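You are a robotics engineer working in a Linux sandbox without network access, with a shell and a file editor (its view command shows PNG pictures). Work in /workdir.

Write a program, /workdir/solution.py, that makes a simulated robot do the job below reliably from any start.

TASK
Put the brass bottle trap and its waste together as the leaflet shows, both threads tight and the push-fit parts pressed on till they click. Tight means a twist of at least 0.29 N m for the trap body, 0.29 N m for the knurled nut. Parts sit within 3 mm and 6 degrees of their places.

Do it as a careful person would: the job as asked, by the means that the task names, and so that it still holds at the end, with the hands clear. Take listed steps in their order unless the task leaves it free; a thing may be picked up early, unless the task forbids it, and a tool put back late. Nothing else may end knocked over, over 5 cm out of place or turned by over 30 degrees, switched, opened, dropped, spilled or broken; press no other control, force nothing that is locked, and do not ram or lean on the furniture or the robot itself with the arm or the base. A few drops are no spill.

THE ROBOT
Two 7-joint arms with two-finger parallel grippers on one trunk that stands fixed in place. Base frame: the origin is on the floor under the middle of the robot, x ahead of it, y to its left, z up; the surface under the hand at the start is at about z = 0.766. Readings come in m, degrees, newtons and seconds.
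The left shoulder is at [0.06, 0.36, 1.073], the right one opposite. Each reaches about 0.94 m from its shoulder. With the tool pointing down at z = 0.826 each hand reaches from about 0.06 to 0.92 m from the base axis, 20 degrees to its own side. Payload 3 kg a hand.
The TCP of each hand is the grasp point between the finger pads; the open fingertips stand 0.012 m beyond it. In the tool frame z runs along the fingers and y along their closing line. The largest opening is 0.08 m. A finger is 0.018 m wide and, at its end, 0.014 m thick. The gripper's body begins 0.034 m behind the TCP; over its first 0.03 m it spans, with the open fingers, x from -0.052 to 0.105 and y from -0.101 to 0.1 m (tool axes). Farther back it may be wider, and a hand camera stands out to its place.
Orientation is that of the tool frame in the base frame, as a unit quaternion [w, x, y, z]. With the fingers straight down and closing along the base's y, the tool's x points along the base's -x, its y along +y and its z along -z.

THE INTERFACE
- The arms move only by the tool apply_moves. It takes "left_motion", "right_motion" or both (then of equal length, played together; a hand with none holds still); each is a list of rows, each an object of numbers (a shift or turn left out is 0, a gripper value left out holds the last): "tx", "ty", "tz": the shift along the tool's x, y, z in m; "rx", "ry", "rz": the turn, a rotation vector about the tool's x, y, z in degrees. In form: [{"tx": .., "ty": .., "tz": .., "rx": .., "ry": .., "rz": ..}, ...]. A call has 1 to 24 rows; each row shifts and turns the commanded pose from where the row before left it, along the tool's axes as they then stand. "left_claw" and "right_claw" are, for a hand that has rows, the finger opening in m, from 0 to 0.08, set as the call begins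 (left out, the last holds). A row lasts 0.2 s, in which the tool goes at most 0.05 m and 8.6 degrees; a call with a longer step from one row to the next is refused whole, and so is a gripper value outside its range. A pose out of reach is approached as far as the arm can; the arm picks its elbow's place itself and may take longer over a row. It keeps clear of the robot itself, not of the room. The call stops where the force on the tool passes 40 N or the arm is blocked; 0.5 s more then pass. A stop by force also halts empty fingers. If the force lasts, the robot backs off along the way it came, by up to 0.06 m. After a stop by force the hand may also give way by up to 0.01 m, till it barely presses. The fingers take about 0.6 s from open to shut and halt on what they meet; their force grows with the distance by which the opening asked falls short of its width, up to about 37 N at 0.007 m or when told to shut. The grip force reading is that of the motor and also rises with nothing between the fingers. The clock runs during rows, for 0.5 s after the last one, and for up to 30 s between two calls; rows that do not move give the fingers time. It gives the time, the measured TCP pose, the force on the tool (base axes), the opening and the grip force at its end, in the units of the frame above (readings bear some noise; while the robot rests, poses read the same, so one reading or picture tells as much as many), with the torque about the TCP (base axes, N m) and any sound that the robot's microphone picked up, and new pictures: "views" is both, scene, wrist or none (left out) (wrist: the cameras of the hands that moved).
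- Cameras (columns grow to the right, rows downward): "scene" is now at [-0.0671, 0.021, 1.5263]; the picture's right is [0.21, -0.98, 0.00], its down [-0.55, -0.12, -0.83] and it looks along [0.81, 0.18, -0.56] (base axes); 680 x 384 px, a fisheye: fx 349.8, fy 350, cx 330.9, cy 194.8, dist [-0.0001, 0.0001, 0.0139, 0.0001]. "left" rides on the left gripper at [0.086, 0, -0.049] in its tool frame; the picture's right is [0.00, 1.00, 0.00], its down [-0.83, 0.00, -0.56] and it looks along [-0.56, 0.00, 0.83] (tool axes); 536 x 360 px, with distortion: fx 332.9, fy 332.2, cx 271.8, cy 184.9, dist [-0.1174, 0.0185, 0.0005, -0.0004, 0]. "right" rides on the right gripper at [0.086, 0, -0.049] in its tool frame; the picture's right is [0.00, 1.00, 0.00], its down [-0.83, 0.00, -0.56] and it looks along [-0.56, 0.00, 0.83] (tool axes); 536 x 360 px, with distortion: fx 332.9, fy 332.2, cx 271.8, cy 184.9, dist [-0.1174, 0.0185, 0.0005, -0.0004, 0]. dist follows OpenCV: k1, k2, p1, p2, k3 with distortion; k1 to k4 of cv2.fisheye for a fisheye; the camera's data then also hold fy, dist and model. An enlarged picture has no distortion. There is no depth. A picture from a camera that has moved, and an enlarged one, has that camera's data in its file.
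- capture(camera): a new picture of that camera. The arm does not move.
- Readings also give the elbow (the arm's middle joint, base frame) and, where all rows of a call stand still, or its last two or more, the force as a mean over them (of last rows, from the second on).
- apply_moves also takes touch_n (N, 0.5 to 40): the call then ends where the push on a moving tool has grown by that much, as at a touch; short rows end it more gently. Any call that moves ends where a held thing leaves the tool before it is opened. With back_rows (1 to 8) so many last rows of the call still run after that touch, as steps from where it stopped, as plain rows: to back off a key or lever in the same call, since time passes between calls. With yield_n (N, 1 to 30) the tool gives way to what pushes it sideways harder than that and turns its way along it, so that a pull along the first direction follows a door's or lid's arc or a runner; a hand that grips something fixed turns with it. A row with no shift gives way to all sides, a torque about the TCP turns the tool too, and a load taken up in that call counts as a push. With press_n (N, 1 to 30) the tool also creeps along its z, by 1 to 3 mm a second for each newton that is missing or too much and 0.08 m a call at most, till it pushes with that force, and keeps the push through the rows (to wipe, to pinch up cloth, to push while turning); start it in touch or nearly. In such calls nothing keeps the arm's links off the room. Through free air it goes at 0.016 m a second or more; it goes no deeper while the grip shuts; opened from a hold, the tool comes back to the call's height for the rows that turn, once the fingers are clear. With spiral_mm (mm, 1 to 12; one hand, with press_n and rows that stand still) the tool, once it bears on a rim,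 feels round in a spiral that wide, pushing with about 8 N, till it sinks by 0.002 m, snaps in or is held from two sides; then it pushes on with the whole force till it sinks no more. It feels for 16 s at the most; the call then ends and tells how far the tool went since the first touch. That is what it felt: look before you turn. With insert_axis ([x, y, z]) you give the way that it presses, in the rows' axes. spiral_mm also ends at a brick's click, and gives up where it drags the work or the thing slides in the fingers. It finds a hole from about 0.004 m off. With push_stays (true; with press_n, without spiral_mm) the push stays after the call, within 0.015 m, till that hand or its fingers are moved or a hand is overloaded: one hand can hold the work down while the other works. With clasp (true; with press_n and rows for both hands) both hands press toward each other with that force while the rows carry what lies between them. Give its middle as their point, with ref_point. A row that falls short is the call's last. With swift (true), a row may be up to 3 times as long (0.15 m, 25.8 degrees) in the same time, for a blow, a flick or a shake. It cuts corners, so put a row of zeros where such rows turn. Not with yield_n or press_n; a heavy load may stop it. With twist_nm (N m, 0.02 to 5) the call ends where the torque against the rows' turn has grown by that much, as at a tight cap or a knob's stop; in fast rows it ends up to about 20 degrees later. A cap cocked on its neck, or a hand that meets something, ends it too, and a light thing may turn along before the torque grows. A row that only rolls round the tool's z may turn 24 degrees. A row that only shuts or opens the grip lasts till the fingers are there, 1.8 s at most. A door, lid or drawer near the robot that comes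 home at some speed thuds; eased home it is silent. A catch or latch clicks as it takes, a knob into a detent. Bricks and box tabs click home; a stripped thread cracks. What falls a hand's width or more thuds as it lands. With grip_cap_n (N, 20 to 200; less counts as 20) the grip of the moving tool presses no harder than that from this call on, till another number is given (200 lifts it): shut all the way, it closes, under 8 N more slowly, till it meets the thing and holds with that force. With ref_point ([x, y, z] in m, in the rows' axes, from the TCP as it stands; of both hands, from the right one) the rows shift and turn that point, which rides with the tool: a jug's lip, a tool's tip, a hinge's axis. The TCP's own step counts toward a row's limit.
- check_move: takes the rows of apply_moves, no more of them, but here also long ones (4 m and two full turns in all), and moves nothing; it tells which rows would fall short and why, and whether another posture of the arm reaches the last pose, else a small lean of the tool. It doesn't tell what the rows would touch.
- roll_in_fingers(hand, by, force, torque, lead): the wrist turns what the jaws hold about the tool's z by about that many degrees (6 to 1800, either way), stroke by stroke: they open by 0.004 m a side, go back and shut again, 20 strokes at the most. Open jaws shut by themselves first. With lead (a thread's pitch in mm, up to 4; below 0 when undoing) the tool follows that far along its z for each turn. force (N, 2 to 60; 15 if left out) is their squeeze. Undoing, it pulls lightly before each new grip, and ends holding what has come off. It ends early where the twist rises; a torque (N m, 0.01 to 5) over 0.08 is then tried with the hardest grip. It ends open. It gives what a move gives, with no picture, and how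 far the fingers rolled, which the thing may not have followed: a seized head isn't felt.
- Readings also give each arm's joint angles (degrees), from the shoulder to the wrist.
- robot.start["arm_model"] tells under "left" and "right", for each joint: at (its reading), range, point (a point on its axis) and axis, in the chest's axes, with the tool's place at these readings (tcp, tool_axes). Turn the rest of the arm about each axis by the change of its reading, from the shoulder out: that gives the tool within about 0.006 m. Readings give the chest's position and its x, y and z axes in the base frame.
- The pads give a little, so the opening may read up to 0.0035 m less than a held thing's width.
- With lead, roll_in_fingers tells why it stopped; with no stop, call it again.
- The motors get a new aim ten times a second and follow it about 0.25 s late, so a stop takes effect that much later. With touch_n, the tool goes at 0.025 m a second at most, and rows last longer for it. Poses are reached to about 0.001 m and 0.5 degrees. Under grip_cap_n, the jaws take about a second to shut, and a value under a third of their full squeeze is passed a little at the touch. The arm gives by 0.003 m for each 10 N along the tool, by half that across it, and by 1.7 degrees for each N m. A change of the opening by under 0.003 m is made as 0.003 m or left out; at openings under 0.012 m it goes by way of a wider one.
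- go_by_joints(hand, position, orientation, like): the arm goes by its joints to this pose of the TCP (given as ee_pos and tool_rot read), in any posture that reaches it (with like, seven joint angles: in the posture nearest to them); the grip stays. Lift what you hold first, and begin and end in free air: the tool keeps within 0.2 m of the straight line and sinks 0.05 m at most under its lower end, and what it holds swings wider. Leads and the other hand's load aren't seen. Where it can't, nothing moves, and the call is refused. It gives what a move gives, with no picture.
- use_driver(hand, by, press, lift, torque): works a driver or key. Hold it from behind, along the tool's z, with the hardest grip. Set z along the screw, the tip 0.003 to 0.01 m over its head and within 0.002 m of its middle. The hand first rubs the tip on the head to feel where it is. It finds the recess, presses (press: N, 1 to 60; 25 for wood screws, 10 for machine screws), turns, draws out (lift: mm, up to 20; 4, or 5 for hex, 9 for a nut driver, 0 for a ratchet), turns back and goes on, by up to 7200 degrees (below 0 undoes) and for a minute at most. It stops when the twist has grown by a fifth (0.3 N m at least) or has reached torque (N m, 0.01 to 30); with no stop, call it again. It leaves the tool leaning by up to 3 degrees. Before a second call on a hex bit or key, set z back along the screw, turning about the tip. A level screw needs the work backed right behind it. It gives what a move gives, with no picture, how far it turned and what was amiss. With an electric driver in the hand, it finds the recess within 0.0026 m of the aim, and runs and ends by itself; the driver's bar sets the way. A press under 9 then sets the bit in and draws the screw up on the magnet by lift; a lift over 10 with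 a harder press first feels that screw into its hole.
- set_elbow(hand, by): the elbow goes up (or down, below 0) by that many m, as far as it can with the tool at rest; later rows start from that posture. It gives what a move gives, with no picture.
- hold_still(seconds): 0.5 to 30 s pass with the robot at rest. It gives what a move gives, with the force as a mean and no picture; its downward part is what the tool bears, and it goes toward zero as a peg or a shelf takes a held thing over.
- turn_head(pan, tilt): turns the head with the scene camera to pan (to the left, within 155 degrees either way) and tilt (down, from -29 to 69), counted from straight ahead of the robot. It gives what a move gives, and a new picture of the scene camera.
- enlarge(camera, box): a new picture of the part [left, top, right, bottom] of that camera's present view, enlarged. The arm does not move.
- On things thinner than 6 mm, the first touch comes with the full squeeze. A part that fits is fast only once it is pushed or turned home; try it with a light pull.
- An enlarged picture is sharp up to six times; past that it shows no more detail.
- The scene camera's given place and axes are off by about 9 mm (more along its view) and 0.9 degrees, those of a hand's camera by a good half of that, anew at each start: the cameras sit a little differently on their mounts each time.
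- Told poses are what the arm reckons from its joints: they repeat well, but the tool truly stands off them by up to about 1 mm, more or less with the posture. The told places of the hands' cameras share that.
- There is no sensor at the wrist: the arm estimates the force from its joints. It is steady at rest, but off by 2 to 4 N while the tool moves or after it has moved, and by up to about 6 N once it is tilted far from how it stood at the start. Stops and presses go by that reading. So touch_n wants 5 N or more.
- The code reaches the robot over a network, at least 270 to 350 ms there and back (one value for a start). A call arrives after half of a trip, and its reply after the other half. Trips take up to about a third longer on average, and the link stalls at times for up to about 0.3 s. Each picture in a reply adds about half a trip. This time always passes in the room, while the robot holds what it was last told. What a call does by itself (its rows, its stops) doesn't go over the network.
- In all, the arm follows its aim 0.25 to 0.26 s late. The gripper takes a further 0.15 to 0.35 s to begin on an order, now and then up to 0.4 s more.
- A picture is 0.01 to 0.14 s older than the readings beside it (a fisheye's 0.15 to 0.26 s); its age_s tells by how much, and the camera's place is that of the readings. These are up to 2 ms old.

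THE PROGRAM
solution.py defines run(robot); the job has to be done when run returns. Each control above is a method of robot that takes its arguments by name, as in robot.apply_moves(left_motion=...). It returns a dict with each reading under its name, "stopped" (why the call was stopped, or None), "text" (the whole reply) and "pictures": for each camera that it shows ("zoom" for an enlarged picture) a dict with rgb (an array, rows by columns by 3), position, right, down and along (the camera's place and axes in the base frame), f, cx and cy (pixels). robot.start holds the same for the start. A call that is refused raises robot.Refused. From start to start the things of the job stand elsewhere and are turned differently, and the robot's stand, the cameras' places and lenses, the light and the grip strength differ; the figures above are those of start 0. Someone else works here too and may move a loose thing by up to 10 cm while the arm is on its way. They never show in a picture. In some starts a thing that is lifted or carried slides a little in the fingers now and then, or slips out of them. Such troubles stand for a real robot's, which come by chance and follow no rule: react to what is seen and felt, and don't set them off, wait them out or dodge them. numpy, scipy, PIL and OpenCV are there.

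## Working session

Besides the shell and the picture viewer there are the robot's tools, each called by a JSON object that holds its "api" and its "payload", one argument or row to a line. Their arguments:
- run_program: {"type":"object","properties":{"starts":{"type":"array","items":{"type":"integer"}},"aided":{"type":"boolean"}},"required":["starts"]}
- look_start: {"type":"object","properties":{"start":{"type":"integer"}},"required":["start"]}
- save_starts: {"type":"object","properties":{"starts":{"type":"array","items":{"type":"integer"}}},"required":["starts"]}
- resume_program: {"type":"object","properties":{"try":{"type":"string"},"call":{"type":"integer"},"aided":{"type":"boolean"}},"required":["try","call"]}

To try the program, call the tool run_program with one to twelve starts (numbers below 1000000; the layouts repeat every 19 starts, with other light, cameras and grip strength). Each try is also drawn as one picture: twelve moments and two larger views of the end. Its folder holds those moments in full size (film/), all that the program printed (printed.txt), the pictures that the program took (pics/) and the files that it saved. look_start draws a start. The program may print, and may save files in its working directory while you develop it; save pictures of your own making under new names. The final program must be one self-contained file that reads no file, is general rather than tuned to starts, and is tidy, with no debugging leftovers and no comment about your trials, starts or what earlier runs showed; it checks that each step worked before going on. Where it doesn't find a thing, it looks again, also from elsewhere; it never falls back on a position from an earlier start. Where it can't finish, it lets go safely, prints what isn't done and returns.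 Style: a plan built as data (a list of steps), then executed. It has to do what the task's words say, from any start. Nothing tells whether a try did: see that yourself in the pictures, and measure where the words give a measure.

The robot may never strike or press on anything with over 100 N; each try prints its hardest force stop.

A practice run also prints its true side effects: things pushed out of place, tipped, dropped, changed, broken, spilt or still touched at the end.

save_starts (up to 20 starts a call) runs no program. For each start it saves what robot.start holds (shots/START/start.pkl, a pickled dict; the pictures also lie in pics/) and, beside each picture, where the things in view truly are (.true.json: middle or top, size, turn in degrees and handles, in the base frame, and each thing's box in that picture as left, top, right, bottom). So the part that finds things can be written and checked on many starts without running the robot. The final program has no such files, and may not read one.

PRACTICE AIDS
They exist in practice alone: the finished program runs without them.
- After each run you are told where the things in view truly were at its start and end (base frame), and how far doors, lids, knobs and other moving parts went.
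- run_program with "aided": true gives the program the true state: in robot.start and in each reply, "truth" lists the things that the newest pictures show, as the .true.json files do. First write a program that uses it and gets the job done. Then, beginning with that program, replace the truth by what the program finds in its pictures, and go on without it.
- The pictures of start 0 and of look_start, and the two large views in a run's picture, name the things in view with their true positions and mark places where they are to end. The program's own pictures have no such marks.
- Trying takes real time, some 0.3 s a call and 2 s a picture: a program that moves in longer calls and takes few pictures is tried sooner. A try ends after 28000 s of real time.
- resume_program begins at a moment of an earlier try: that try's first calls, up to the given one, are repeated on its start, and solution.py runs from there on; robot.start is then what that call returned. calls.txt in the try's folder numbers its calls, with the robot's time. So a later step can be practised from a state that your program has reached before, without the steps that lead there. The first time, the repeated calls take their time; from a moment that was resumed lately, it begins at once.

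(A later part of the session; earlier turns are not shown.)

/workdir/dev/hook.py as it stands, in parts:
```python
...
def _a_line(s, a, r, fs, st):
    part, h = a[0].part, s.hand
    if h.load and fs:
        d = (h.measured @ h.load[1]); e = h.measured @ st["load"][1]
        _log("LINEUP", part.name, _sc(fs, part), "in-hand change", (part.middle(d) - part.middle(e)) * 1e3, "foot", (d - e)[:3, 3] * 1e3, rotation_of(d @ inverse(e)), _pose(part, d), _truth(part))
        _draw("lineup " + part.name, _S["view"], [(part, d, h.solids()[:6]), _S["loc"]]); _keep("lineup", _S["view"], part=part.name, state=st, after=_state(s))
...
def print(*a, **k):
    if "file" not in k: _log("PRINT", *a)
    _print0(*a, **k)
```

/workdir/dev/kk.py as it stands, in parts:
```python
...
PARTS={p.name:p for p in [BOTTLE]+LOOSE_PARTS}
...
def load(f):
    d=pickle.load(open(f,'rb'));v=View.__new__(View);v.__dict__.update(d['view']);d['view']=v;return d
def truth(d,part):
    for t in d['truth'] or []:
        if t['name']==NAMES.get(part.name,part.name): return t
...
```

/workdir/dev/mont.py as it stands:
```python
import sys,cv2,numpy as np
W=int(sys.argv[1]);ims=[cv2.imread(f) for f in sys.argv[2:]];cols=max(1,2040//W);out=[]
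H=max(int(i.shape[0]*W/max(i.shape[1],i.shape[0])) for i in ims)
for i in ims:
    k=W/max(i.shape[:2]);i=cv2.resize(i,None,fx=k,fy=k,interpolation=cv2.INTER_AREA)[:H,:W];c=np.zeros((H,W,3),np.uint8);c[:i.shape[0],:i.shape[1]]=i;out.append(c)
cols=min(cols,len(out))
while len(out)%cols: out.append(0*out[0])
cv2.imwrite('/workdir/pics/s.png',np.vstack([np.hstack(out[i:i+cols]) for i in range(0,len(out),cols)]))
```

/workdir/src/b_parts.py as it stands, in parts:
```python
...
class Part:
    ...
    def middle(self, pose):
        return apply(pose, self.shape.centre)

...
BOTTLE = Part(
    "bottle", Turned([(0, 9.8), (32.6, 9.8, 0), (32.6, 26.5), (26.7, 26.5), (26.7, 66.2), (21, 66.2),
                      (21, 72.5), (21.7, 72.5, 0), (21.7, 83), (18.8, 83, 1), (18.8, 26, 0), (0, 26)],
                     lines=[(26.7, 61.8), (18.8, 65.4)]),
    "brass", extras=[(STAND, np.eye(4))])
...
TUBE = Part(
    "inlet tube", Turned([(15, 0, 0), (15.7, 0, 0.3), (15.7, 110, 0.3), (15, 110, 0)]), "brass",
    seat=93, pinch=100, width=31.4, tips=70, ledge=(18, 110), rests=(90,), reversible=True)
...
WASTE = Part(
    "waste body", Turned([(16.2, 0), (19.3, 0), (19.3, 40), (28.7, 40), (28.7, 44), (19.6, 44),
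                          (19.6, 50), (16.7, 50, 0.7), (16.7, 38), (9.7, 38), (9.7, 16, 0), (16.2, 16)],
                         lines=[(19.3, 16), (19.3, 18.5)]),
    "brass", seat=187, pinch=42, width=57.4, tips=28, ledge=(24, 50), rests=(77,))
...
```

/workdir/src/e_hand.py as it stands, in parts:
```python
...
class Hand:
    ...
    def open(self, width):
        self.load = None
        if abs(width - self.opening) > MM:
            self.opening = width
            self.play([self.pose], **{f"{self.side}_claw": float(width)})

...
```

```bash
cd /workdir; for r in 018_start0 018_start12 021_start12 021_start2 022_start121 021_start3 021_start9; do grep -H "LINEUP" runs/$r/log.txt | sed -e 's/runs.//; s/.log.txt: */ /; s/  */ /g; s/in-hand change/ihc/; s/foot \[[^]]*\]//; s/head [-0-9.]* foot [0-9.]*//; s/yaw [-0-9.]* //; s/mid.*TRUE//; s/LINEUP//; s/ z \[.*//' | cut -c1-150; done; ls runs/021_start2 | grep -v -E "^[kv][0-9]|step"; grep -h -i -E "slip|slid" runs/*/calls.txt | head
```

```text
018_start0 46 136  black seal 0.72 0.60 0.72 ihc [2.09 0.75 0.67]  [ 0.7 -1.59 -0.02]  [0.585, 0.127, 0.897] tilt 1
018_start0 82 258  trap body 0.60 0.43 0.57 ihc [1.11 0.7 0. ]  [-0.19 0.88 0.01]  [0.593, 0.102, 0.927] tilt 1
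018_start0 152 421  inlet tube 0.67 0.38 0.67 ihc [ 1.53 -0.39 -0. ]  [-0.94 -0.32 -0.39]  [0.582, 0.109, 1.002] tilt 0
018_start0 181 498  blue washer 0.67 0.53 0.54 ihc [-0.6 2.57 0. ]  [-0.71 -0.54 0. ]  [0.583, 0.126, 1.016] tilt 0
018_start0 200 560  knurled nut 0.65 0.63 0.65 ihc [-0.62 -0.29 0. ]  [0.81 0.03 0. ]  [0.584, 0.127, 1.007] tilt 0
018_start0 309 875  waste body 0.64 0.57 0.62 ihc [-0.1 0.92 0. ]  [ 0.58 -0.43 -0.02]  [0.585, 0.127, 1.038] tilt 0
018_start0 338 947  white seal 0.57 0.60 0.60 ihc [0.05 0.8 0.12]  [ 0.8 -0.37 -0.01]  [0.585, 0.125, 1.05] tilt 0
018_start12 46 135  black seal 0.71 0.62 0.71 ihc [2.38 0.09 1.2 ]  [ 2.1 -2.03 -0.05]  [0.685, 0.125, 0.897] tilt 2
018_start12 63 182  trap body 0.61 0.57 0.61 ihc [0.43 0.07 0. ]  [-0.73 -0.08 0. ]  [0.695, 0.105, 0.926] tilt 0
018_start12 181 540  inlet tube 0.45 0.38 0.71 0.71 0.72 0.74 ihc [ -4.47 -10.71 5.59]  [-8.58 5.79 0.08]  [0.676, 0.109, 1.001] tilt 0
018_start12 210 613  blue washer 0.66 0.57 0.67 ihc [0.1 0.73 0. ]  [-1.18 -1.16 -0.01]  [0.684, 0.126, 1.017] tilt 0
018_start12 236 701  knurled nut 0.68 0.68 0.68 ihc [-0.11 0.06 0. ]  [ 0.79 -0.54 0.01]  [0.685, 0.124, 1.006] tilt 0
018_start12 335 969  waste body 0.60 0.59 0.60 ihc [0.95 0.65 0. ]  [ 0.51 -0.95 -0.11]  [0.687, 0.123, 1.038] tilt 1
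018_start12 365 1047  white seal 0.54 0.50 0.47 ihc [ 2.16 -0.13 0.54]  [ 0.77 -1.08 0. ]  [0.687, 0.125, 1.051] tilt 1
018_start12 383 1098  flange 0.59 0.46 0.62 ihc [0.36 1.16 0. ]  [-0.27 -0.1 0.01]  [0.688, 0.123, 1.056] tilt 0
021_start12 45 124  black seal 0.71 0.60 0.70 ihc [ 2.94 -0.02 0.84]  [ 1.59 -1.34 -0.02]  [0.685, 0.124, 0.897] tilt 2
021_start12 80 205  trap body 0.57 0.58 0.61 ihc [-0.09 -0.57 -0. ]  [-0.64 0.05 0. ]  [0.694, 0.104, 0.925] tilt 0
021_start12 142 342  inlet tube 0.73 0.61 0.73 ihc [1.18 0.14 0. ]  [-0.47 0.46 -0.17]  [0.683, 0.125, 1.002] tilt 0
021_start12 162 389  blue washer 0.65 0.52 0.53 ihc [ 1.98 -0.37 0. ]  [-1.38 -1.47 0.01]  [0.686, 0.122, 1.017] tilt 0
021_start12 181 436  knurled nut 0.68 0.62 0.68 ihc [-0.61 -0.05 0. ]  [ 0.75 -0.27 0.01]  [0.685, 0.124, 1.006] tilt 0
021_start12 274 667  waste body 0.61 0.59 0.60 ihc [0.8 0.66 0. ]  [ 0.35 -0.81 -0.11]  [0.687, 0.123, 1.038] tilt 0
021_start12 303 738  white seal 0.57 0.48 0.55 ihc [ 3.45 -0.69 0.21]  [-0.33 -0.96 -0. ]  [0.688, 0.122, 1.051] tilt 1
021_start12 341 827  flange 0.57 0.35 0.62 ihc [1.25 0.78 0. ]  [-0.8 0.09 -0. ]  [0.69, 0.121, 1.056] tilt 1
021_start12 369 900  hair catcher 0.58 0.29 0.60 ihc [ 2.16 -1.83 -0. ]  [-1.19 0.96 0.19]  [0.682, 0.112, 1.073] tilt 1
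021_start12 387 950  dome 0.48 0.51 0.48 ihc [ 1.82 2.51 -0. ]  [ 0.41 -0.77 -0.09]  [0.687, 0.122, 1.08] tilt 1
021_start2 45 121  black seal 0.69 0.61 0.69 ihc [1.42 0.84 0.82]  [ 1.38 -1.43 -0.02]  [0.584, 0.127, 0.896] tilt 1
021_start2 64 168  trap body 0.59 0.56 0.62 ihc [ 0.11 0.62 -0. ]  [ 0.37 -0.97 0. ]  [0.596, 0.108, 0.926] tilt 0
021_start2 130 320  inlet tube 0.75 0.75 0.59 ihc [0.33 0.93 0. ]  [0.54 0.94 2.03]  [0.584, 0.125, 1.001] tilt 0
021_start2 151 380  blue washer 0.66 0.57 0.66 ihc [-0.63 1.48 -0. ]  [-0.49 -1.11 0. ]  [0.584, 0.125, 1.016] tilt 0
021_start2 185 477  knurled nut 0.64 0.55 0.63 ihc [ 0.37 -0.54 -0. ]  [ 1.3 -0.62 -0.01]  [0.585, 0.127, 1.006] tilt 0
021_start2 305 766  waste body 0.62 0.54 0.61 ihc [1.18 1.43 0. ]  [1.43 0.11 0.2 ]  [0.586, 0.125, 1.038] tilt 0
021_start2 375 924  white seal 0.49 0.40 0.51 ihc [-0.87 -1.55 0.83]  [ 3.68 -0.46 -0.02]  [0.584, 0.126, 1.05] tilt 4
021_start2 394 968  flange 0.56 0.56 0.59 ihc [ 0.32 -0.23 0. ]  [ 1.59 -0.95 0.02]  [0.586, 0.129, 1.055] tilt 0
021_start2 423 1038  hair catcher 0.67 0.61 0.66 ihc [ 0.18 -0.32 0. ]  [ 0.89 -1.3 -0.02]  [0.584, 0.127, 1.071] tilt 0
021_start2 441 1078  dome 0.49 0.45 0.45 ihc [ 0.17 -0.4 -0. ]  [-0.6 -0.59 -0.2 ]  [0.584, 0.125, 1.08] tilt 1
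022_start121 45 119  black seal 0.72 0.69 0.72 ihc [-0.85 -0.27 -0.23]  [-0.48 0.38 0.01]  [0.582, 0.024, 0.896] tilt 1
022_start121 64 191  trap body 0.64 0.57 0.64 ihc [-1.12 -0.75 0. ]  [ 0.54 -0.14 0.15]  [0.588, 0.008, 0.926] tilt 0
022_start121 156 453  inlet tube 0.59 0.62 0.64 ihc [ 2.12 -5.56 -0. ]  [-3.92 -1.91 0.01]  [0.582, 0.024, 1.002] tilt 0
022_start121 166 494  inlet tube 0.72 0.68 0.71 ihc [-2.04 1.59 -0.14]  [ 2.96 2. -0.01]  [0.58, 0.026, 1.004] tilt 3
022_start121 186 556  blue washer 0.68 0.58 0.68 ihc [ 0.04 -2.03 0. ]  [-0.08 -0.05 0. ]  [0.584, 0.021, 1.016] tilt 0
022_start121 205 622  knurled nut 0.65 0.64 0.68 ihc [-0.08 0.69 -0. ]  [ 1.5 -0.87 0. ]  [0.583, 0.022, 1.006] tilt 0
022_start121 295 904  waste body 0.55 0.60 0.61 ihc [ 0.69 1.31 -1.16]  [ 0.65 -0.77 -0.09]  [0.581, 0.025, 1.037] tilt 0
022_start121 316 965  white seal 0.59 0.51 0.59 ihc [-1.34 -0.39 0.12]  [ 1.11 -0.2 0.01]  [0.583, 0.025, 1.05] tilt 0
022_start121 334 1018  flange 0.68 0.61 0.67 ihc [-0.78 -0.1 0. ]  [ 0.74 -0.12 0. ]  [0.584, 0.028, 1.056] tilt 0
022_start121 356 1084  hair catcher 0.65 0.65 0.66 ihc [-0. 0.37 -0. ]  [0.4 0.34 0.01]  [0.582, 0.024, 1.071] tilt 0
022_start121 374 1136  dome 0.58 0.61 0.61 ihc [-0.52 -0.47 0. ]  [ 0.04 -0.15 -0.03]  [0.582, 0.024, 1.079] tilt 0
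021_start3 45 118  black seal 0.63 0.53 0.68 ihc [2.27 0.66 0.41]  [ 0.09 -1.07 -0.02]  [0.584, -0.024, 0.897] tilt 1
021_start3 68 178  trap body 0.64 0.51 0.64 ihc [-0.24 1.09 -0. ]  [-0.91 0.42 -0.25]  [0.589, -0.04, 0.926] tilt 0
021_start3 131 316  inlet tube 0.67 0.37 0.42 ihc [ 1.88 -1.7 0. ]  [ 1.13 1.76 -0.29]  [0.584, -0.024, 1.002] tilt 1
021_start3 151 361  blue washer 0.62 0.46 0.64 ihc [0.13 2.08 0. ]  [-1.2 -0.95 0.02]  [0.583, -0.022, 1.017] tilt 0
021_start3 170 407  knurled nut 0.62 0.64 0.64 ihc [ 0.05 -0.27 0. ]  [ 0.82 -0.72 0.01]  [0.584, -0.024, 1.007] tilt 0
021_start3 253 617  waste body 0.64 0.58 0.60 ihc [0.68 0.73 0. ]  [0.42 0.14 0.09]  [0.58, -0.025, 1.038] tilt 0
021_start3 274 663  white seal 0.62 0.65 0.65 ihc [-0.24 -0.13 0.39]  [ 0.74 0.66 -0.01]  [0.583, -0.025, 1.051] tilt 0
021_start3 292 702  flange 0.61 0.58 0.59 ihc [ 0.32 -0.65 -0. ]  [ 0.32 -0.88 0.01]  [0.584, -0.024, 1.057] tilt 0
021_start3 320 769  hair catcher 0.65 0.51 0.62 ihc [ 0.8 -0.55 -0. ]  [ 2.1 -0.44 -0. ]  [0.584, -0.025, 1.072] tilt 0
021_start3 338 810  dome 0.47 0.38 0.37 ihc [ 0.59 0.3 -0. ]  [0.12 0.45 0.12]  [0.582, -0.026, 1.079] tilt 0
021_start9 45 125  black seal 0.70 0.63 0.73 ihc [ 2.75 -0.42 1.22]  [ 2.22 -1.99 -0.06]  [0.684, 0.075, 0.897] tilt 2
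021_start9 62 164  trap body 0.60 0.55 0.59 ihc [ 1.22 -0.13 0. ]  [-0.22 0.69 -0.14]  [0.69, 0.057, 0.927] tilt 1
021_start9 121 305  inlet tube 0.72 0.58 0.68 ihc [ 1.94 0.09 -0. ]  [-0.63 -0.08 -0.1 ]  [0.684, 0.076, 1.001] tilt 0
021_start9 141 350  blue washer 0.64 0.53 0.65 ihc [ 1.68 -0.13 0. ]  [-1.01 -1.79 0.01]  [0.685, 0.075, 1.017] tilt 0
021_start9 160 396  knurled nut 0.66 0.65 0.66 ihc [ 0.01 0.03 -0. ]  [ 1.05 -0.35 0.01]  [0.686, 0.074, 1.006] tilt 0
021_start9 264 641  waste body 0.62 0.61 0.61 ihc [0.28 0.68 0. ]  [ 0.68 -0.46 0.03]  [0.682, 0.075, 1.038] tilt 0
021_start9 293 706  white seal 0.50 0.55 0.56 ihc [0.67 0.82 0.67]  [ 1.67 -0.38 -0.04]  [0.685, 0.076, 1.05] tilt 1
021_start9 311 744  flange 0.66 0.62 0.65 ihc [ 0.18 -0.15 -0. ]  [ 0.61 -0.05 -0. ]  [0.685, 0.077, 1.056] tilt 0
021_start9 338 808  hair catcher 0.64 0.55 0.62 ihc [-0.6 -0.11 -0. ]  [ 1.64 -1.37 -0.02]  [0.683, 0.076, 1.071] tilt 1
021_start9 356 849  dome 0.49 0.48 0.49 ihc [0.62 0.34 0. ]  [0.52 0.12 0.12]  [0.683, 0.075, 1.08] tilt 0
calls.txt
film
film.png
log.txt
pics
printed.txt
solution.py
start.pkl
```

```bash
cd /workdir/dev; cat > t_ring.py <<'E'
from kk import *
import sys
for name in ("black seal","white seal","blue washer"):
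  rows=[]
  for f in sorted(glob.glob('/workdir/runs/0[12]*/k*_lineup.pkl')):
    d=pickle.load(open(f,'rb'))
    if d['part']!=name or 'after' not in d or f[14:17]<'018': continue
    d=load(f);part=PARTS[name];t=truth(d,part);onto={"black seal":BOTTLE,"white seal":WASTE,"blue washer":TUBE}[name];tb=truth(d,onto)
    if t is None or tb is None: continue
    a,b=d['state'],d['after'];tool=b['tool'];R=tool[:3,:3]
    rel=np.array(t['centre'])-np.r_[tb['centre'][:2],.775]
    e1=R.T@(part.middle(tool@b['load'][1])-b['kit'][:3,3]-rel)*1e3;e0=R.T@(part.middle(tool@a['load'][1])-b['kit'][:3,3]-rel)*1e3
    inh=R.T@(np.array(t['centre'])-tool[:3,3])*1e3
    kit=R.T@(b['kit'][:3,3]-np.r_[tb['centre'][:2],.775])*1e3
    print(f[14:-11],'fit',e1,'prior',e0,'true in hand',inh,'kit err',kit,'fit in hand',part.middle(b['load'][1])*1e3,'tilt',t['tilt']);rows.append(np.r_[e1,e0,inh,kit])
  rows=np.array(rows);print(name,'mean',rows.mean(0),'\n sd',rows.std(0))
E
python3 t_ring.py
```

```text
018_start0/k0046 fit [-0.24  0.35  0.97] prior [ 0.71 -1.65  1.63] true in hand [-0.59 24.15 11.46] kit err [-0.12  1.1   0.1 ] fit in hand [-0.95 25.61 12.54] tilt 1
018_start1/k0046 fit [ 0.86 -0.09 -0.23] prior [-1.18  0.65 -0.92] true in hand [-0.03 23.96 13.92] kit err [ 1.21 -1.01  0.1 ] fit in hand [ 2.04 22.86 13.79] tilt 2
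018_start12/k0046 fit [-0.25  0.52  0.33] prior [ 1.22 -1.35  1.52] true in hand [-0.25 24.3  11.58] kit err [-0.98  0.65 -0.1 ] fit in hand [-1.47 25.47 11.81] tilt 2
018_start2/k0046 fit [-0.31  0.99  0.44] prior [-0.23 -1.28  1.09] true in hand [ 0.08 24.17 11.11] kit err [0.15 0.71 1.  ] fit in hand [-0.09 25.87 12.56] tilt 1
018_start3/k0046 fit [-0.16  0.35 -0.05] prior [-0.57 -0.06  0.9 ] true in hand [ 0.7  23.16 12.4 ] kit err [-0.13  0.5  -0.3 ] fit in hand [ 0.41 24.   12.05] tilt 1
018_start9/k0046 fit [-0.27 -0.1   0.06] prior [ 1.36 -1.74  1.31] true in hand [ 0.14 24.8  11.69] kit err [-1.51  0.54 -0.09] fit in hand [-1.64 25.24 11.65] tilt 2
021_start12/k0045 fit [-0.28  1.08  0.91] prior [ 1.63 -1.16  1.76] true in hand [-0.73 23.9  11.34] kit err [-0.89  0.87  0.  ] fit in hand [-1.91 25.84 12.26] tilt 2
021_start2/k0045 fit [ 0.02 -0.17 -0.09] prior [ 0.57 -1.73  0.72] true in hand [ 0.2  24.75 11.18] kit err [-0.77  0.58  1.  ] fit in hand [-0.55 25.16 12.09] tilt 1
021_start3/k0045 fit [-1.01  1.25  1.1 ] prior [-0.63 -1.08  1.52] true in hand [ 0.5  23.57 11.88] kit err [ 0.13  1.11 -0.3 ] fit in hand [-0.38 25.93 12.69] tilt 1
021_start9/k0045 fit [-0.85  0.82  0.38] prior [ 1.24 -1.02  1.59] true in hand [ 0.08 23.71 11.51] kit err [-1.32  0.9   0.  ] fit in hand [-2.1  25.43 11.89] tilt 2
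022_start116/k0045 fit [-1.48  0.61  0.61] prior [-0.33 -0.54  2.05] true in hand [ 0.15 24.89 10.75] kit err [ 0.18 -0.74  0.  ] fit in hand [-1.15 24.75 11.37] tilt 2
022_start120/k0045 fit [-1.03  0.73  0.8 ] prior [ 1.98 -0.17  2.98] true in hand [ 0.14 23.75  9.92] kit err [-2.12  0.02  0.2 ] fit in hand [-3.01 24.5  10.92] tilt 4
022_start121/k0045 fit [0.07 0.72 0.83] prior [-0.12  1.59  0.6 ] true in hand [ 0.7  23.33 12.4 ] kit err [-0.58 -1.32 -0.01] fit in hand [ 0.19 22.73 13.23] tilt 1
022_start122/k0052 fit [-1.08  0.9   0.74] prior [ 1.22 -1.37  2.22] true in hand [ 0.08 23.93 10.88] kit err [-1.29  1.04 -0.  ] fit in hand [-2.3  25.87 11.62] tilt 2
022_start129/k0045 fit [-0.03  0.48 -0.14] prior [-1.63  0.16  1.14] true in hand [ 0.38 23.42 11.86] kit err [ 1.25  0.02 -0.  ] fit in hand [ 1.6  23.91 11.72] tilt 3
black seal mean [-0.4   0.56  0.44  0.35 -0.72  1.34  0.1  23.99 11.59 -0.45  0.33  0.11] 
 sd [0.57 0.42 0.43 1.06 0.94 0.84 0.39 0.51 0.87 0.93 0.76 0.37]
018_start0/k0338 fit [-0.61  0.89 -0.04] prior [-0.01  0.37  0.09] true in hand [ 0.05 24.65 12.11] kit err [-0.04 -1.42  0.11] fit in hand [-0.6  24.13 12.17] tilt 0
018_start1/k0341 fit [-0.28  0.21  0.11] prior [-0.22 -0.63  0.26] true in hand [ 0.03 24.19 11.84] kit err [0.19 0.04 0.1 ] fit in hand [-0.06 24.44 12.05] tilt 0
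018_start12/k0365 fit [0.6  0.76 0.61] prior [ 2.22 -0.68  1.14] true in hand [-0.59 22.79 11.66] kit err [-1.63  1.49 -0.1 ] fit in hand [-1.62 25.04 12.16] tilt 1
018_start3/k0334 fit [0.24 0.24 0.54] prior [ 0.21 -0.3   1.17] true in hand [ 0.2  23.64 11.23] kit err [-0.4   0.27 -0.3 ] fit in hand [ 0.04 24.14 11.46] tilt 1
018_start9/k0343 fit [-0.45  0.5  -0.4 ] prior [-0.68  0.21 -0.3 ] true in hand [-0.59 22.47 12.51] kit err [ 1.27  0.92 -0.11] fit in hand [ 0.23 23.89 12.01] tilt 1
021_start12/k0303 fit [0.34 0.94 0.89] prior [ 3.08 -1.25  1.11] true in hand [-1.26 23.44 11.5 ] kit err [-1.82  1.42 -0.01] fit in hand [-2.75 25.79 12.38] tilt 1
021_start2/k0375 fit [ 0.52 -0.17 -0.79] prior [-1.23  0.17  0.04] true in hand [ 0.44 23.73 11.42] kit err [ 0.78 -0.3   1.  ] fit in hand [ 1.75 23.26 11.63] tilt 4
021_start3/k0274 fit [0.52 0.32 0.17] prior [0.28 0.17 0.55] true in hand [ 0.68 22.91 11.75] kit err [-0.96  0.52 -0.3 ] fit in hand [ 0.24 23.75 11.61] tilt 0
021_start9/k0293 fit [-0.14  0.52  0.28] prior [ 0.59 -0.24  0.95] true in hand [-1.09 22.97 11.35] kit err [0.5  0.86 0.  ] fit in hand [-0.74 24.36 11.63] tilt 1
022_start120/k0284 fit [0.31 0.4  0.05] prior [ 1.79 -0.8   0.5 ] true in hand [ 0.39 24.33 11.59] kit err [-2.18  0.07  0.21] fit in hand [-1.49 24.8  11.85] tilt 1
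022_start121/k0316 fit [ 0.23  1.33 -0.13] prior [-0.7   0.28 -0.01] true in hand [ 1.23 23.28 12.92] kit err [-0.53  0.04 -0.  ] fit in hand [ 0.93 24.65 12.79] tilt 0
022_start122/k0312 fit [ 0.98  1.1  -0.36] prior [-1.07  1.09 -0.62] true in hand [ 0.57 22.69 13.22] kit err [ 0.5  -0.18 -0.  ] fit in hand [ 2.05 23.6  12.86] tilt 0
white seal mean [ 0.19  0.59  0.08  0.36 -0.13  0.41  0.   23.42 11.92 -0.36  0.31  0.05] 
 sd [0.45 0.41 0.45 1.3  0.61 0.57 0.72 0.67 0.61 1.05 0.77 0.32]
018_start0/k0181 fit [ 1.58 -0.09 -0.2 ] prior [-0.66 -1.49 -0.2 ] true in hand [1.01 0.42 9.5 ] kit err [-0.35  1.07  0.1 ] fit in hand [2.24 1.4  9.4 ] tilt 0
018_start1/k0179 fit [-0.58 -0.28  0.6 ] prior [-0.14  0.43  0.6 ] true in hand [-1.08  0.19  8.7 ] kit err [ 1.22 -0.62  0.09] fit in hand [-0.45 -0.71  9.4 ] tilt 3
018_start12/k0210 fit [1.05 0.57 0.7 ] prior [ 0.67 -0.06  0.7 ] true in hand [ 1.  -0.7  8.8] kit err [-1.67  0.77 -0.1 ] fit in hand [0.38 0.63 9.4 ] tilt 0
018_start2/k0285 fit [ 1.34  0.64 -0.1 ] prior [ 0.96 -0.79 -0.1 ] true in hand [-0.16 -0.31  8.5 ] kit err [-0.8   1.1   1.01] fit in hand [0.38 1.43 9.41] tilt 0
018_start3/k0168 fit [ 0.34 -0.86 -0.6 ] prior [-2.17 -1.39 -0.59] true in hand [ 1.59  0.53 10.29] kit err [ 0.59  0.86 -0.3 ] fit in hand [2.51 0.53 9.39] tilt 0
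018_start9/k0189 fit [ 0.64 -0.08  0.1 ] prior [ 0.01 -1.17  0.1 ] true in hand [0.95 0.16 9.4 ] kit err [-0.96  1.01 -0.1 ] fit in hand [0.63 1.09 9.39] tilt 0
021_start12/k0162 fit [0.35 1.19 0.5 ] prior [2.03 0.06 0.5 ] true in hand [-0.14 -0.71  8.9 ] kit err [-1.89  0.65  0.  ] fit in hand [-1.67  1.13  9.4 ] tilt 0
021_start2/k0151 fit [ 1.56 -0.59 -0.4 ] prior [ 0.07 -1.19 -0.39] true in hand [1.06 0.68 8.8 ] kit err [-1.13  0.51  1.  ] fit in hand [1.49 0.6  9.4 ] tilt 0
021_start3/k0151 fit [-1.4  -0.43  0.6 ] prior [-3.01 -1.74  0.61] true in hand [2.61 0.15 9.1 ] kit err [ 0.4   1.59 -0.3 ] fit in hand [1.62 1.31 9.4 ] tilt 0
021_start9/k0141 fit [-1.93 -0.67  0.41] prior [-0.64 -1.76  0.41] true in hand [1.61 0.75 8.99] kit err [-0.96  1.01  0.  ] fit in hand [-1.29  1.08  9.4 ] tilt 0
022_start120/k0144 fit [-0.85 -0.44  0.8 ] prior [ 0.22 -0.79  0.8 ] true in hand [ 2.55 -0.13  8.4 ] kit err [-2.77  0.92  0.2 ] fit in hand [-1.07  0.34  9.4 ] tilt 0
022_start121/k0186 fit [ 0.01 -0.45 -0.1 ] prior [ 1.69  0.69 -0.1 ] true in hand [-1.65  0.28  9.5 ] kit err [-0.04 -0.97 -0.  ] fit in hand [-1.69 -1.14  9.4 ] tilt 0
022_start122/k0161 fit [ 0.47  0.29 -0.3 ] prior [-0.05 -0.81 -0.3 ] true in hand [1.38 0.11 9.7 ] kit err [-1.34  0.7   0.  ] fit in hand [0.52 1.1  9.4 ] tilt 1
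blue washer mean [ 0.2  -0.09  0.15 -0.08 -0.77  0.16  0.82  0.11  9.12 -0.75  0.66  0.12] 
 sd [1.07 0.58 0.45 1.33 0.78 0.45 1.22 0.45 0.51 1.05 0.67 0.4 ]
```

```bash
cd /workdir; cp -r src /workdir/dev/src_022; cat dev/ed.py; cat src/build.sh; cat dev/mock.py | head -150
```

```text
def sub(f,a,b,n=1):
    s=open('/workdir/src/'+f).read(); assert s.count(a)==n,(f,a,s.count(a)); open('/workdir/src/'+f,'w').write(s.replace(a,b))
def between(f,a,b,new):
    s=open('/workdir/src/'+f).read(); assert s.count(a)==1,(f,a,s.count(a)); i=s.index(a); j=s.index(b,i+len(a)) if b else len(s)
    open('/workdir/src/'+f,'w').write(s[:i]+new+s[j:])
#!/bin/bash
# build.sh [dev files...] -> /workdir/solution.py
cd /workdir; cat src/[a-i]_*.py > solution.py
for f in "$@"; do echo >> solution.py; cat dev/$f >> solution.py; done
python3 -m py_compile solution.py && wc -l solution.py
"""crude local stand-in for the simulator: python3 mock.py START [move=PART] [slip=PART]"""
import sys,pickle,time,json
src=open('/workdir/solution.py').read()
exec(compile(src,'/workdir/solution.py','exec'),globals())
np.set_printoptions(precision=3,suppress=True,linewidth=200)
BB={(0,2):(.583,.125),(1,4,10):(.583,.075),(3,):(.583,-.025),(5,11):(.683,.025),(6,12):(.683,.125),(7,13,16):(.583,.025),(8,14,17):(.633,.075),(9,15,18):(.683,.075)}
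HOME={BLACK_SEAL:(-.055,.135),WASHER:(.022,.145),BODY:(.1,.1645),TUBE:(.175,.11),CATCHER:(.035,-.115),NUT:(.037,-.19),WASTE:(-.05,-.125),WHITE_SEAL:(-.05,-.215),FLANGE:(-.05,-.305),DOME:(.037,-.28)}
COL={'brass':(200,150,50),'blue':(40,80,170),'white':(235,235,235),'dark':(45,45,45)}
class Mock:
    class Refused(Exception): pass
    def __init__(s,n,opts):
        s.start=st=pickle.load(open(f'/workdir/shots/{n}/start.pkl','rb'));s.B=np.r_[[v for k,v in BB.items() if n%19 in k][0],.775];s.opts=opts
        s.P={p:shift(s.B+[*xy,p.pedestal*MM])@turn(Z*-90) for p,xy in HOME.items()};s.P[BOTTLE]=shift(s.B)
        if n%19==1: s.P[CATCHER]=shift([.432,.1,.766])@CATCHER.resting(108,float(opts.get('h',178)))
        if n%19==2: s.P[TUBE]=shift([.428,.088,.766])@TUBE.resting(90,float(opts.get('h',0)))
        if 'dome31' in opts: s.P[DOME]=shift(s.B+[.035,-.27,0])@DOME.resting(31,float(opts['dome31']))
        s.H={h:Hand(s,h,[]) for h in('left','right')};s.pose={h:s.H[h].measured for h in s.H};s.q={h:s.H[h].joints for h in s.H};s.w={h:.08 for h in s.H};s.held={h:None for h in s.H}
        s.head=camera_pose(st['pictures']['scene']);s.t=0;s.n=0;s.on=set();s.turned={BODY:0,NUT:0};s.M=0;s.rng=np.random.default_rng(n)
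        s.err={c:shift(s.rng.normal(0,.003,3))@turn(s.rng.normal(0,.3,3)) for c in('left','right','scene')}
        s.room=Room(shift(s.B));s.worst=1
    def reply(s,stop=None,text=''):
        r=dict(stopped=stop,text=text,clock=s.t,pictures={});s.n+=1
        for h in s.H:
            r.update({h+'_ee_pos':s.pose[h][:3,3].round(4).tolist(),h+'_tool_rot':np.roll(Rotation.from_matrix(s.pose[h][:3,:3]).as_quat(),1).tolist(),h+'_gripper_width':s.w[h],h+'_joint angles':s.q[h].tolist(),h+'_moment':[0,0,s.M],h+'_wrist_force':[0,0,0],h+'_grip_force':0})
        return r
    def pic(s,T,**k): return dict(position=T[:3,3],right=T[:3,0],down=T[:3,1],along=T[:3,2],**k)
    def turn_head(s,pan,tilt):
        s.head=shift([-.077,0,1.503])@turn(Z*pan)@turn(Y*tilt)@np.array([[0,0,1,0],[-1,0,0,0],[0,-1,0,0],[0,0,0,1.]]);r=s.reply();r['pictures']['scene']=s.pic(s.head);s.t+=2;return r
    def enlarge(s,camera,box):
        L=s.start['pictures'][camera];T=s.head if camera=='scene' else s.pose[camera]@s.H[camera].mount
        c=np.array([(u,v) for u in(box[0],box[2]) for v in(box[1],box[3])],float);d=np.array([[box[0]-L['cx'],box[1]-L['cy']],[box[2]-L['cx'],box[3]-L['cy']]])/L['f']
        if camera=='scene': d=np.tan(d)
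        W=L['rgb'].shape[1];f=W/(d[1]-d[0]).max();size=((d[1]-d[0])*f).astype(int);cc=-d[0]*f;C=inverse(T@s.err[camera]);im=np.full((size[1]*2,size[0]*2,3),170,np.uint8)
        def px(P): l=apply(C,P);return (2*(cc+f*l[...,:2]/np.maximum(l[...,2:],.01))+.5)*8,l
        def top(b,col): cv2.fillConvexPoly(im,px(s.B+np.array([[b.low[0],b.low[1],b.high[2]],[b.low[0],b.high[1],b.high[2]],b.high,[b.high[0],b.low[1],b.high[2]]]))[0].clip(-1e6,1e6).astype(np.int32),col,shift=3)
        top(BOARD,(190,150,105));top(STAND,(70,70,72));Q=[]
        for p,T_ in s.P.items():
            for sh,pose in p.solids(T_):
                if sh is STAND: continue
                sec=[a+(b-a)*i/k for a,b in zip(sh.section,np.roll(sh.section,-1,0)) for k in[int(np.linalg.norm(b-a)/.004)+1] for i in range(k)];sec=np.array(sec+sec[:1]);an=np.linspace(0,2*np.pi,41)
                G=apply(pose,np.stack([sec[:,:1]*np.cos(an),sec[:,:1]*np.sin(an),sec[:,1:]+0*an],-1));q=np.stack([G[:-1,:-1],G[:-1,1:],G[1:,1:],G[1:,:-1]],2).reshape(-1,4,3)
                nn=unit(np.cross(q[:,2]-q[:,0],q[:,3]-q[:,1])+1e-15);u,l=px(q);ok=(l[...,2].min(1)>.02)&((nn*(T[:3,3]-q[:,0])).sum(1)>0)
                Q+=[(-np.linalg.norm(l[i].mean(0)),u[i],np.array(COL[p.colour])*(.72+.28*nn[i]@unit(np.array([-.3,.2,1])))*(.5+.5*(nn[i,2]>.5))**.6) for i in np.nonzero(ok)[0]]
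        for _,u,col in sorted(Q,key=lambda a:a[0]): cv2.fillConvexPoly(im,u.clip(-1e6,1e6).astype(np.int32),col.tolist(),shift=3)
        im=cv2.resize(im,tuple(size),interpolation=cv2.INTER_AREA);im=(im*[1,.97,.9]+s.rng.normal(0,1,im.shape)).clip(0,255).astype(np.uint8)
        s.t+=.5;s.n+=1;return dict(pictures={'zoom':s.pic(T,rgb=im,f=f,cx=cc[0],cy=cc[1])})
    def check(s,h,what):
        s.room.loose={p:T for p,T in s.P.items() if not(s.held[h] and p is s.held[h][0]) and p is not BOTTLE}
        g=s.room.hand_clearance(s.pose[h][None],hand_balls(s.w[h]),list(s.P))[0];a=s.room.clearance(s.H[h].arm.balls(s.q[h][None]),Arm.RADII)[0]
        if min(g+.0035,a+.005)<0 or s.H[h].arm.play(s.q[h])<4: print('  !! %s hand %.1f arm %.1f play %.0f'%(what,g*1e3,a*1e3,s.H[h].arm.play(s.q[h])),s.pose[h][:3,3]-s.B)
    def go_by_joints(s,hand,position,orientation,like):
        h=hand;T=shift(position);T[:3,:3]=Rotation.from_quat(np.roll(orientation,-1)).as_matrix();s.pose[h]=T;q,ok=s.H[h].arm.solve(T[None],np.array([like]),10);assert ok[0];s.q[h]=q[0];s.t+=3.2;s.carry(h);s.check(h,'gj');return s.reply(s.slip(h))
    def carry(s,h):
        if s.held[h]: s.P[s.held[h][0]]=s.pose[h]@s.held[h][1]
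    def slip(s,h):
        if s.held[h] and s.opts.get('slip')==s.held[h][0].name and s.pose[h][2,3]>.9:
            p=s.held[h][0];del s.opts['slip'];s.held[h]=None;s.w[h]=0;s.P[p]=shift(s.B+[-.16,-.1,-.009])@p.resting((p.rests+(0,))[0],float(s.opts.get('h',40)));return 'the held thing left the tool'
        if s.held[h] and s.opts.get('slide')==s.held[h][0].name and s.pose[h][2,3]>.9:
            del s.opts['slide'];s.held[h]=(s.held[h][0],shift([.002,0,.003])@turn(Y*9)@s.held[h][1]);s.carry(h)
    def apply_moves(s,**k):
        h='left' if 'left_motion' in k else 'right';rows=k[h+'_motion'];assert 0<len(rows)<25;text='';stop=None;s.t+=.9
        if h+'_claw' in k:
            w=k[h+'_claw'];s.t+=.6;s.M=0
            if s.held[h] and w>0:
                p=s.held[h][0];s.held[h]=None;T=s.P[p];off=np.linalg.norm((T[:3,3]-s.B)[:2])
                if off<.01 and p not in s.on:
                    print('  mock: released',p.name,'off %.2f lean %.1f z %.1f'%(off*1e3,lean_of(T),(T[2,3]-.775)*1e3));s.on.add(p);text='heard: snap'
                    rest=[t.rest for t in PLAN if isinstance(t,PutOn) and t.part is p][0];s.P[p]=shift(s.B+Z*rest*MM)@turn(Z*heading_of(T[:3,0]))
                    if s.opts.get('cock')==p.name: s.P[p]=shift(Z*.009)@s.P[p]@turn(Y*-12);s.cocked=(p,rest)
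            s.w[h]=w
            if w==0:
                if apply(inverse(s.P[TUBE]),s.pose[h][:3,3])[2]<.03 and lean_of(s.P[TUBE])>45: s.P[TUBE]=s.P[TUBE]@turn(X*180,TUBE.shape.centre)
                for p,T in s.P.items():
                    l=apply(inverse(T),s.pose[h][:3,3]);r=np.hypot(*l[:2])
                    if p.width and abs(r-p.wall*MM)<.009 and -.002<l[2]-p.pinch*MM<.013 and not(p in s.on and p not in s.turned):
                        s.w[h]=p.width*MM-.0007;rel=inverse(s.pose[h])@T;dy=apply(rel,Z*p.pinch*MM)[1]-p.wall*MM
                        s.held[h]=(p,shift(-Y*dy*(p not in s.on))@rel)
                        if p not in s.on: print('  mock: gripped',p.name,h,'dy %.2f'%(dy*1e3),'tool lean %.0f'%(180-lean_of(s.pose[h])),'q',s.q[h].round())
        for r in rows:
            v=np.array([r[a] for a in ROW]);roll=abs(v[3:5]).max()<.01
            if np.linalg.norm(v[:3])>.05 or np.linalg.norm(v[3:])>(24 if roll else 8.6): raise s.Refused('row too long %s'%v)
            T=s.pose[h]@shift(v[:3])@turn(v[3:]);s.t+=.2;tip=apply(T,Z*.012)-s.B
            if 'touch_n' in k:
                lack=0
                if len(s.on)==0 and np.hypot(*tip[:2])<.03: lack=.083-tip[2]
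                elif not s.held[h] and s.w[h]<.024 and tip[2]<.0113 and any(p.wall and np.linalg.norm(T[:2,3]-P[:2,3])<.03 and P[2,3]>.78 for p,P in s.P.items()): lack=.0113-tip[2]
                if s.held[h] and np.hypot(*((T@s.held[h][1])[:2,3]-s.B[:2]))<.01:
                    st=[t for t in PLAN if isinstance(t,PutOn) and t.part is s.held[h][0]][0];lack=(st.release if st.part.wall else st.rest)*MM+.775-(T@s.held[h][1])[2,3]
                if not s.held[h] and s.w[h]<.05 and k['touch_n']>11:
                    if hasattr(s,'cocked'): s.P[s.cocked[0]]=shift(s.B+Z*s.cocked[1]*MM)
                    lack=max([p.highest(s.P[p]) for p in s.on if p is not TUBE],default=0)-.775-tip[2]
                if lack>0 and T[2,3]<s.pose[h][2,3]: T=shift(Z*lack)@T;stop="as was asked; row's line"
            if s.held[h] and s.held[h][0] in s.on and s.held[h][0] in s.turned:
                p=s.held[h][0];d=-rotation_of(T@inverse(s.pose[h]))[2];s.turned[p]+=d;s.M=min(.55,max(0,.1+.055*(s.turned[p]-1090)))
                s.P[p]=shift(-Z*d*.002/360)@s.P[p]@turn(-Z*d)
                if s.M>k.get('twist_nm',9): stop='the torque grew by the amount asked'
                s.pose[h]=T
            else: s.pose[h]=T;s.carry(h)
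            q,ok=s.H[h].arm.solve(T[None],s.q[h][None],5);s.q[h]=q[0]
            if not ok[0]: print('  !! out of reach',T[:3,3])
            if s.t>9: s.check(h,'row')
            m=s.opts.get('move')
            for p in s.P:
                if p.name==m and np.linalg.norm(p.middle(s.P[p])-T[:3,3])<.07: s.P[p]=shift([-.035,.03,0]-Z*p.pedestal*MM)@s.P[p];del s.opts['move'];print('  mock: moved')
            stop=stop or s.slip(h)
            if stop: break
        return s.reply(stop,text)
if __name__=='__main__':
    m=Mock(int(sys.argv[1]),dict(a.replace('_',' ').split('=') for a in sys.argv[2:]));t0=time.time()
    _a=attempt
    def attempt(p,step):
        r=_a(p,step);print('%-50s'%step.words,r,'sim %.0f calls %d cpu %.0f'%(m.t,m.n,time.time()-t0),'kit',(p.room.kit[:3,3]-m.B)*1e3 if p.room else '',flush=True);return r
    run(m);print(m.turned)if 0 else print('turned',list(m.turned.values()),'body heading',heading_of(m.P[BODY][:3,0]))
```

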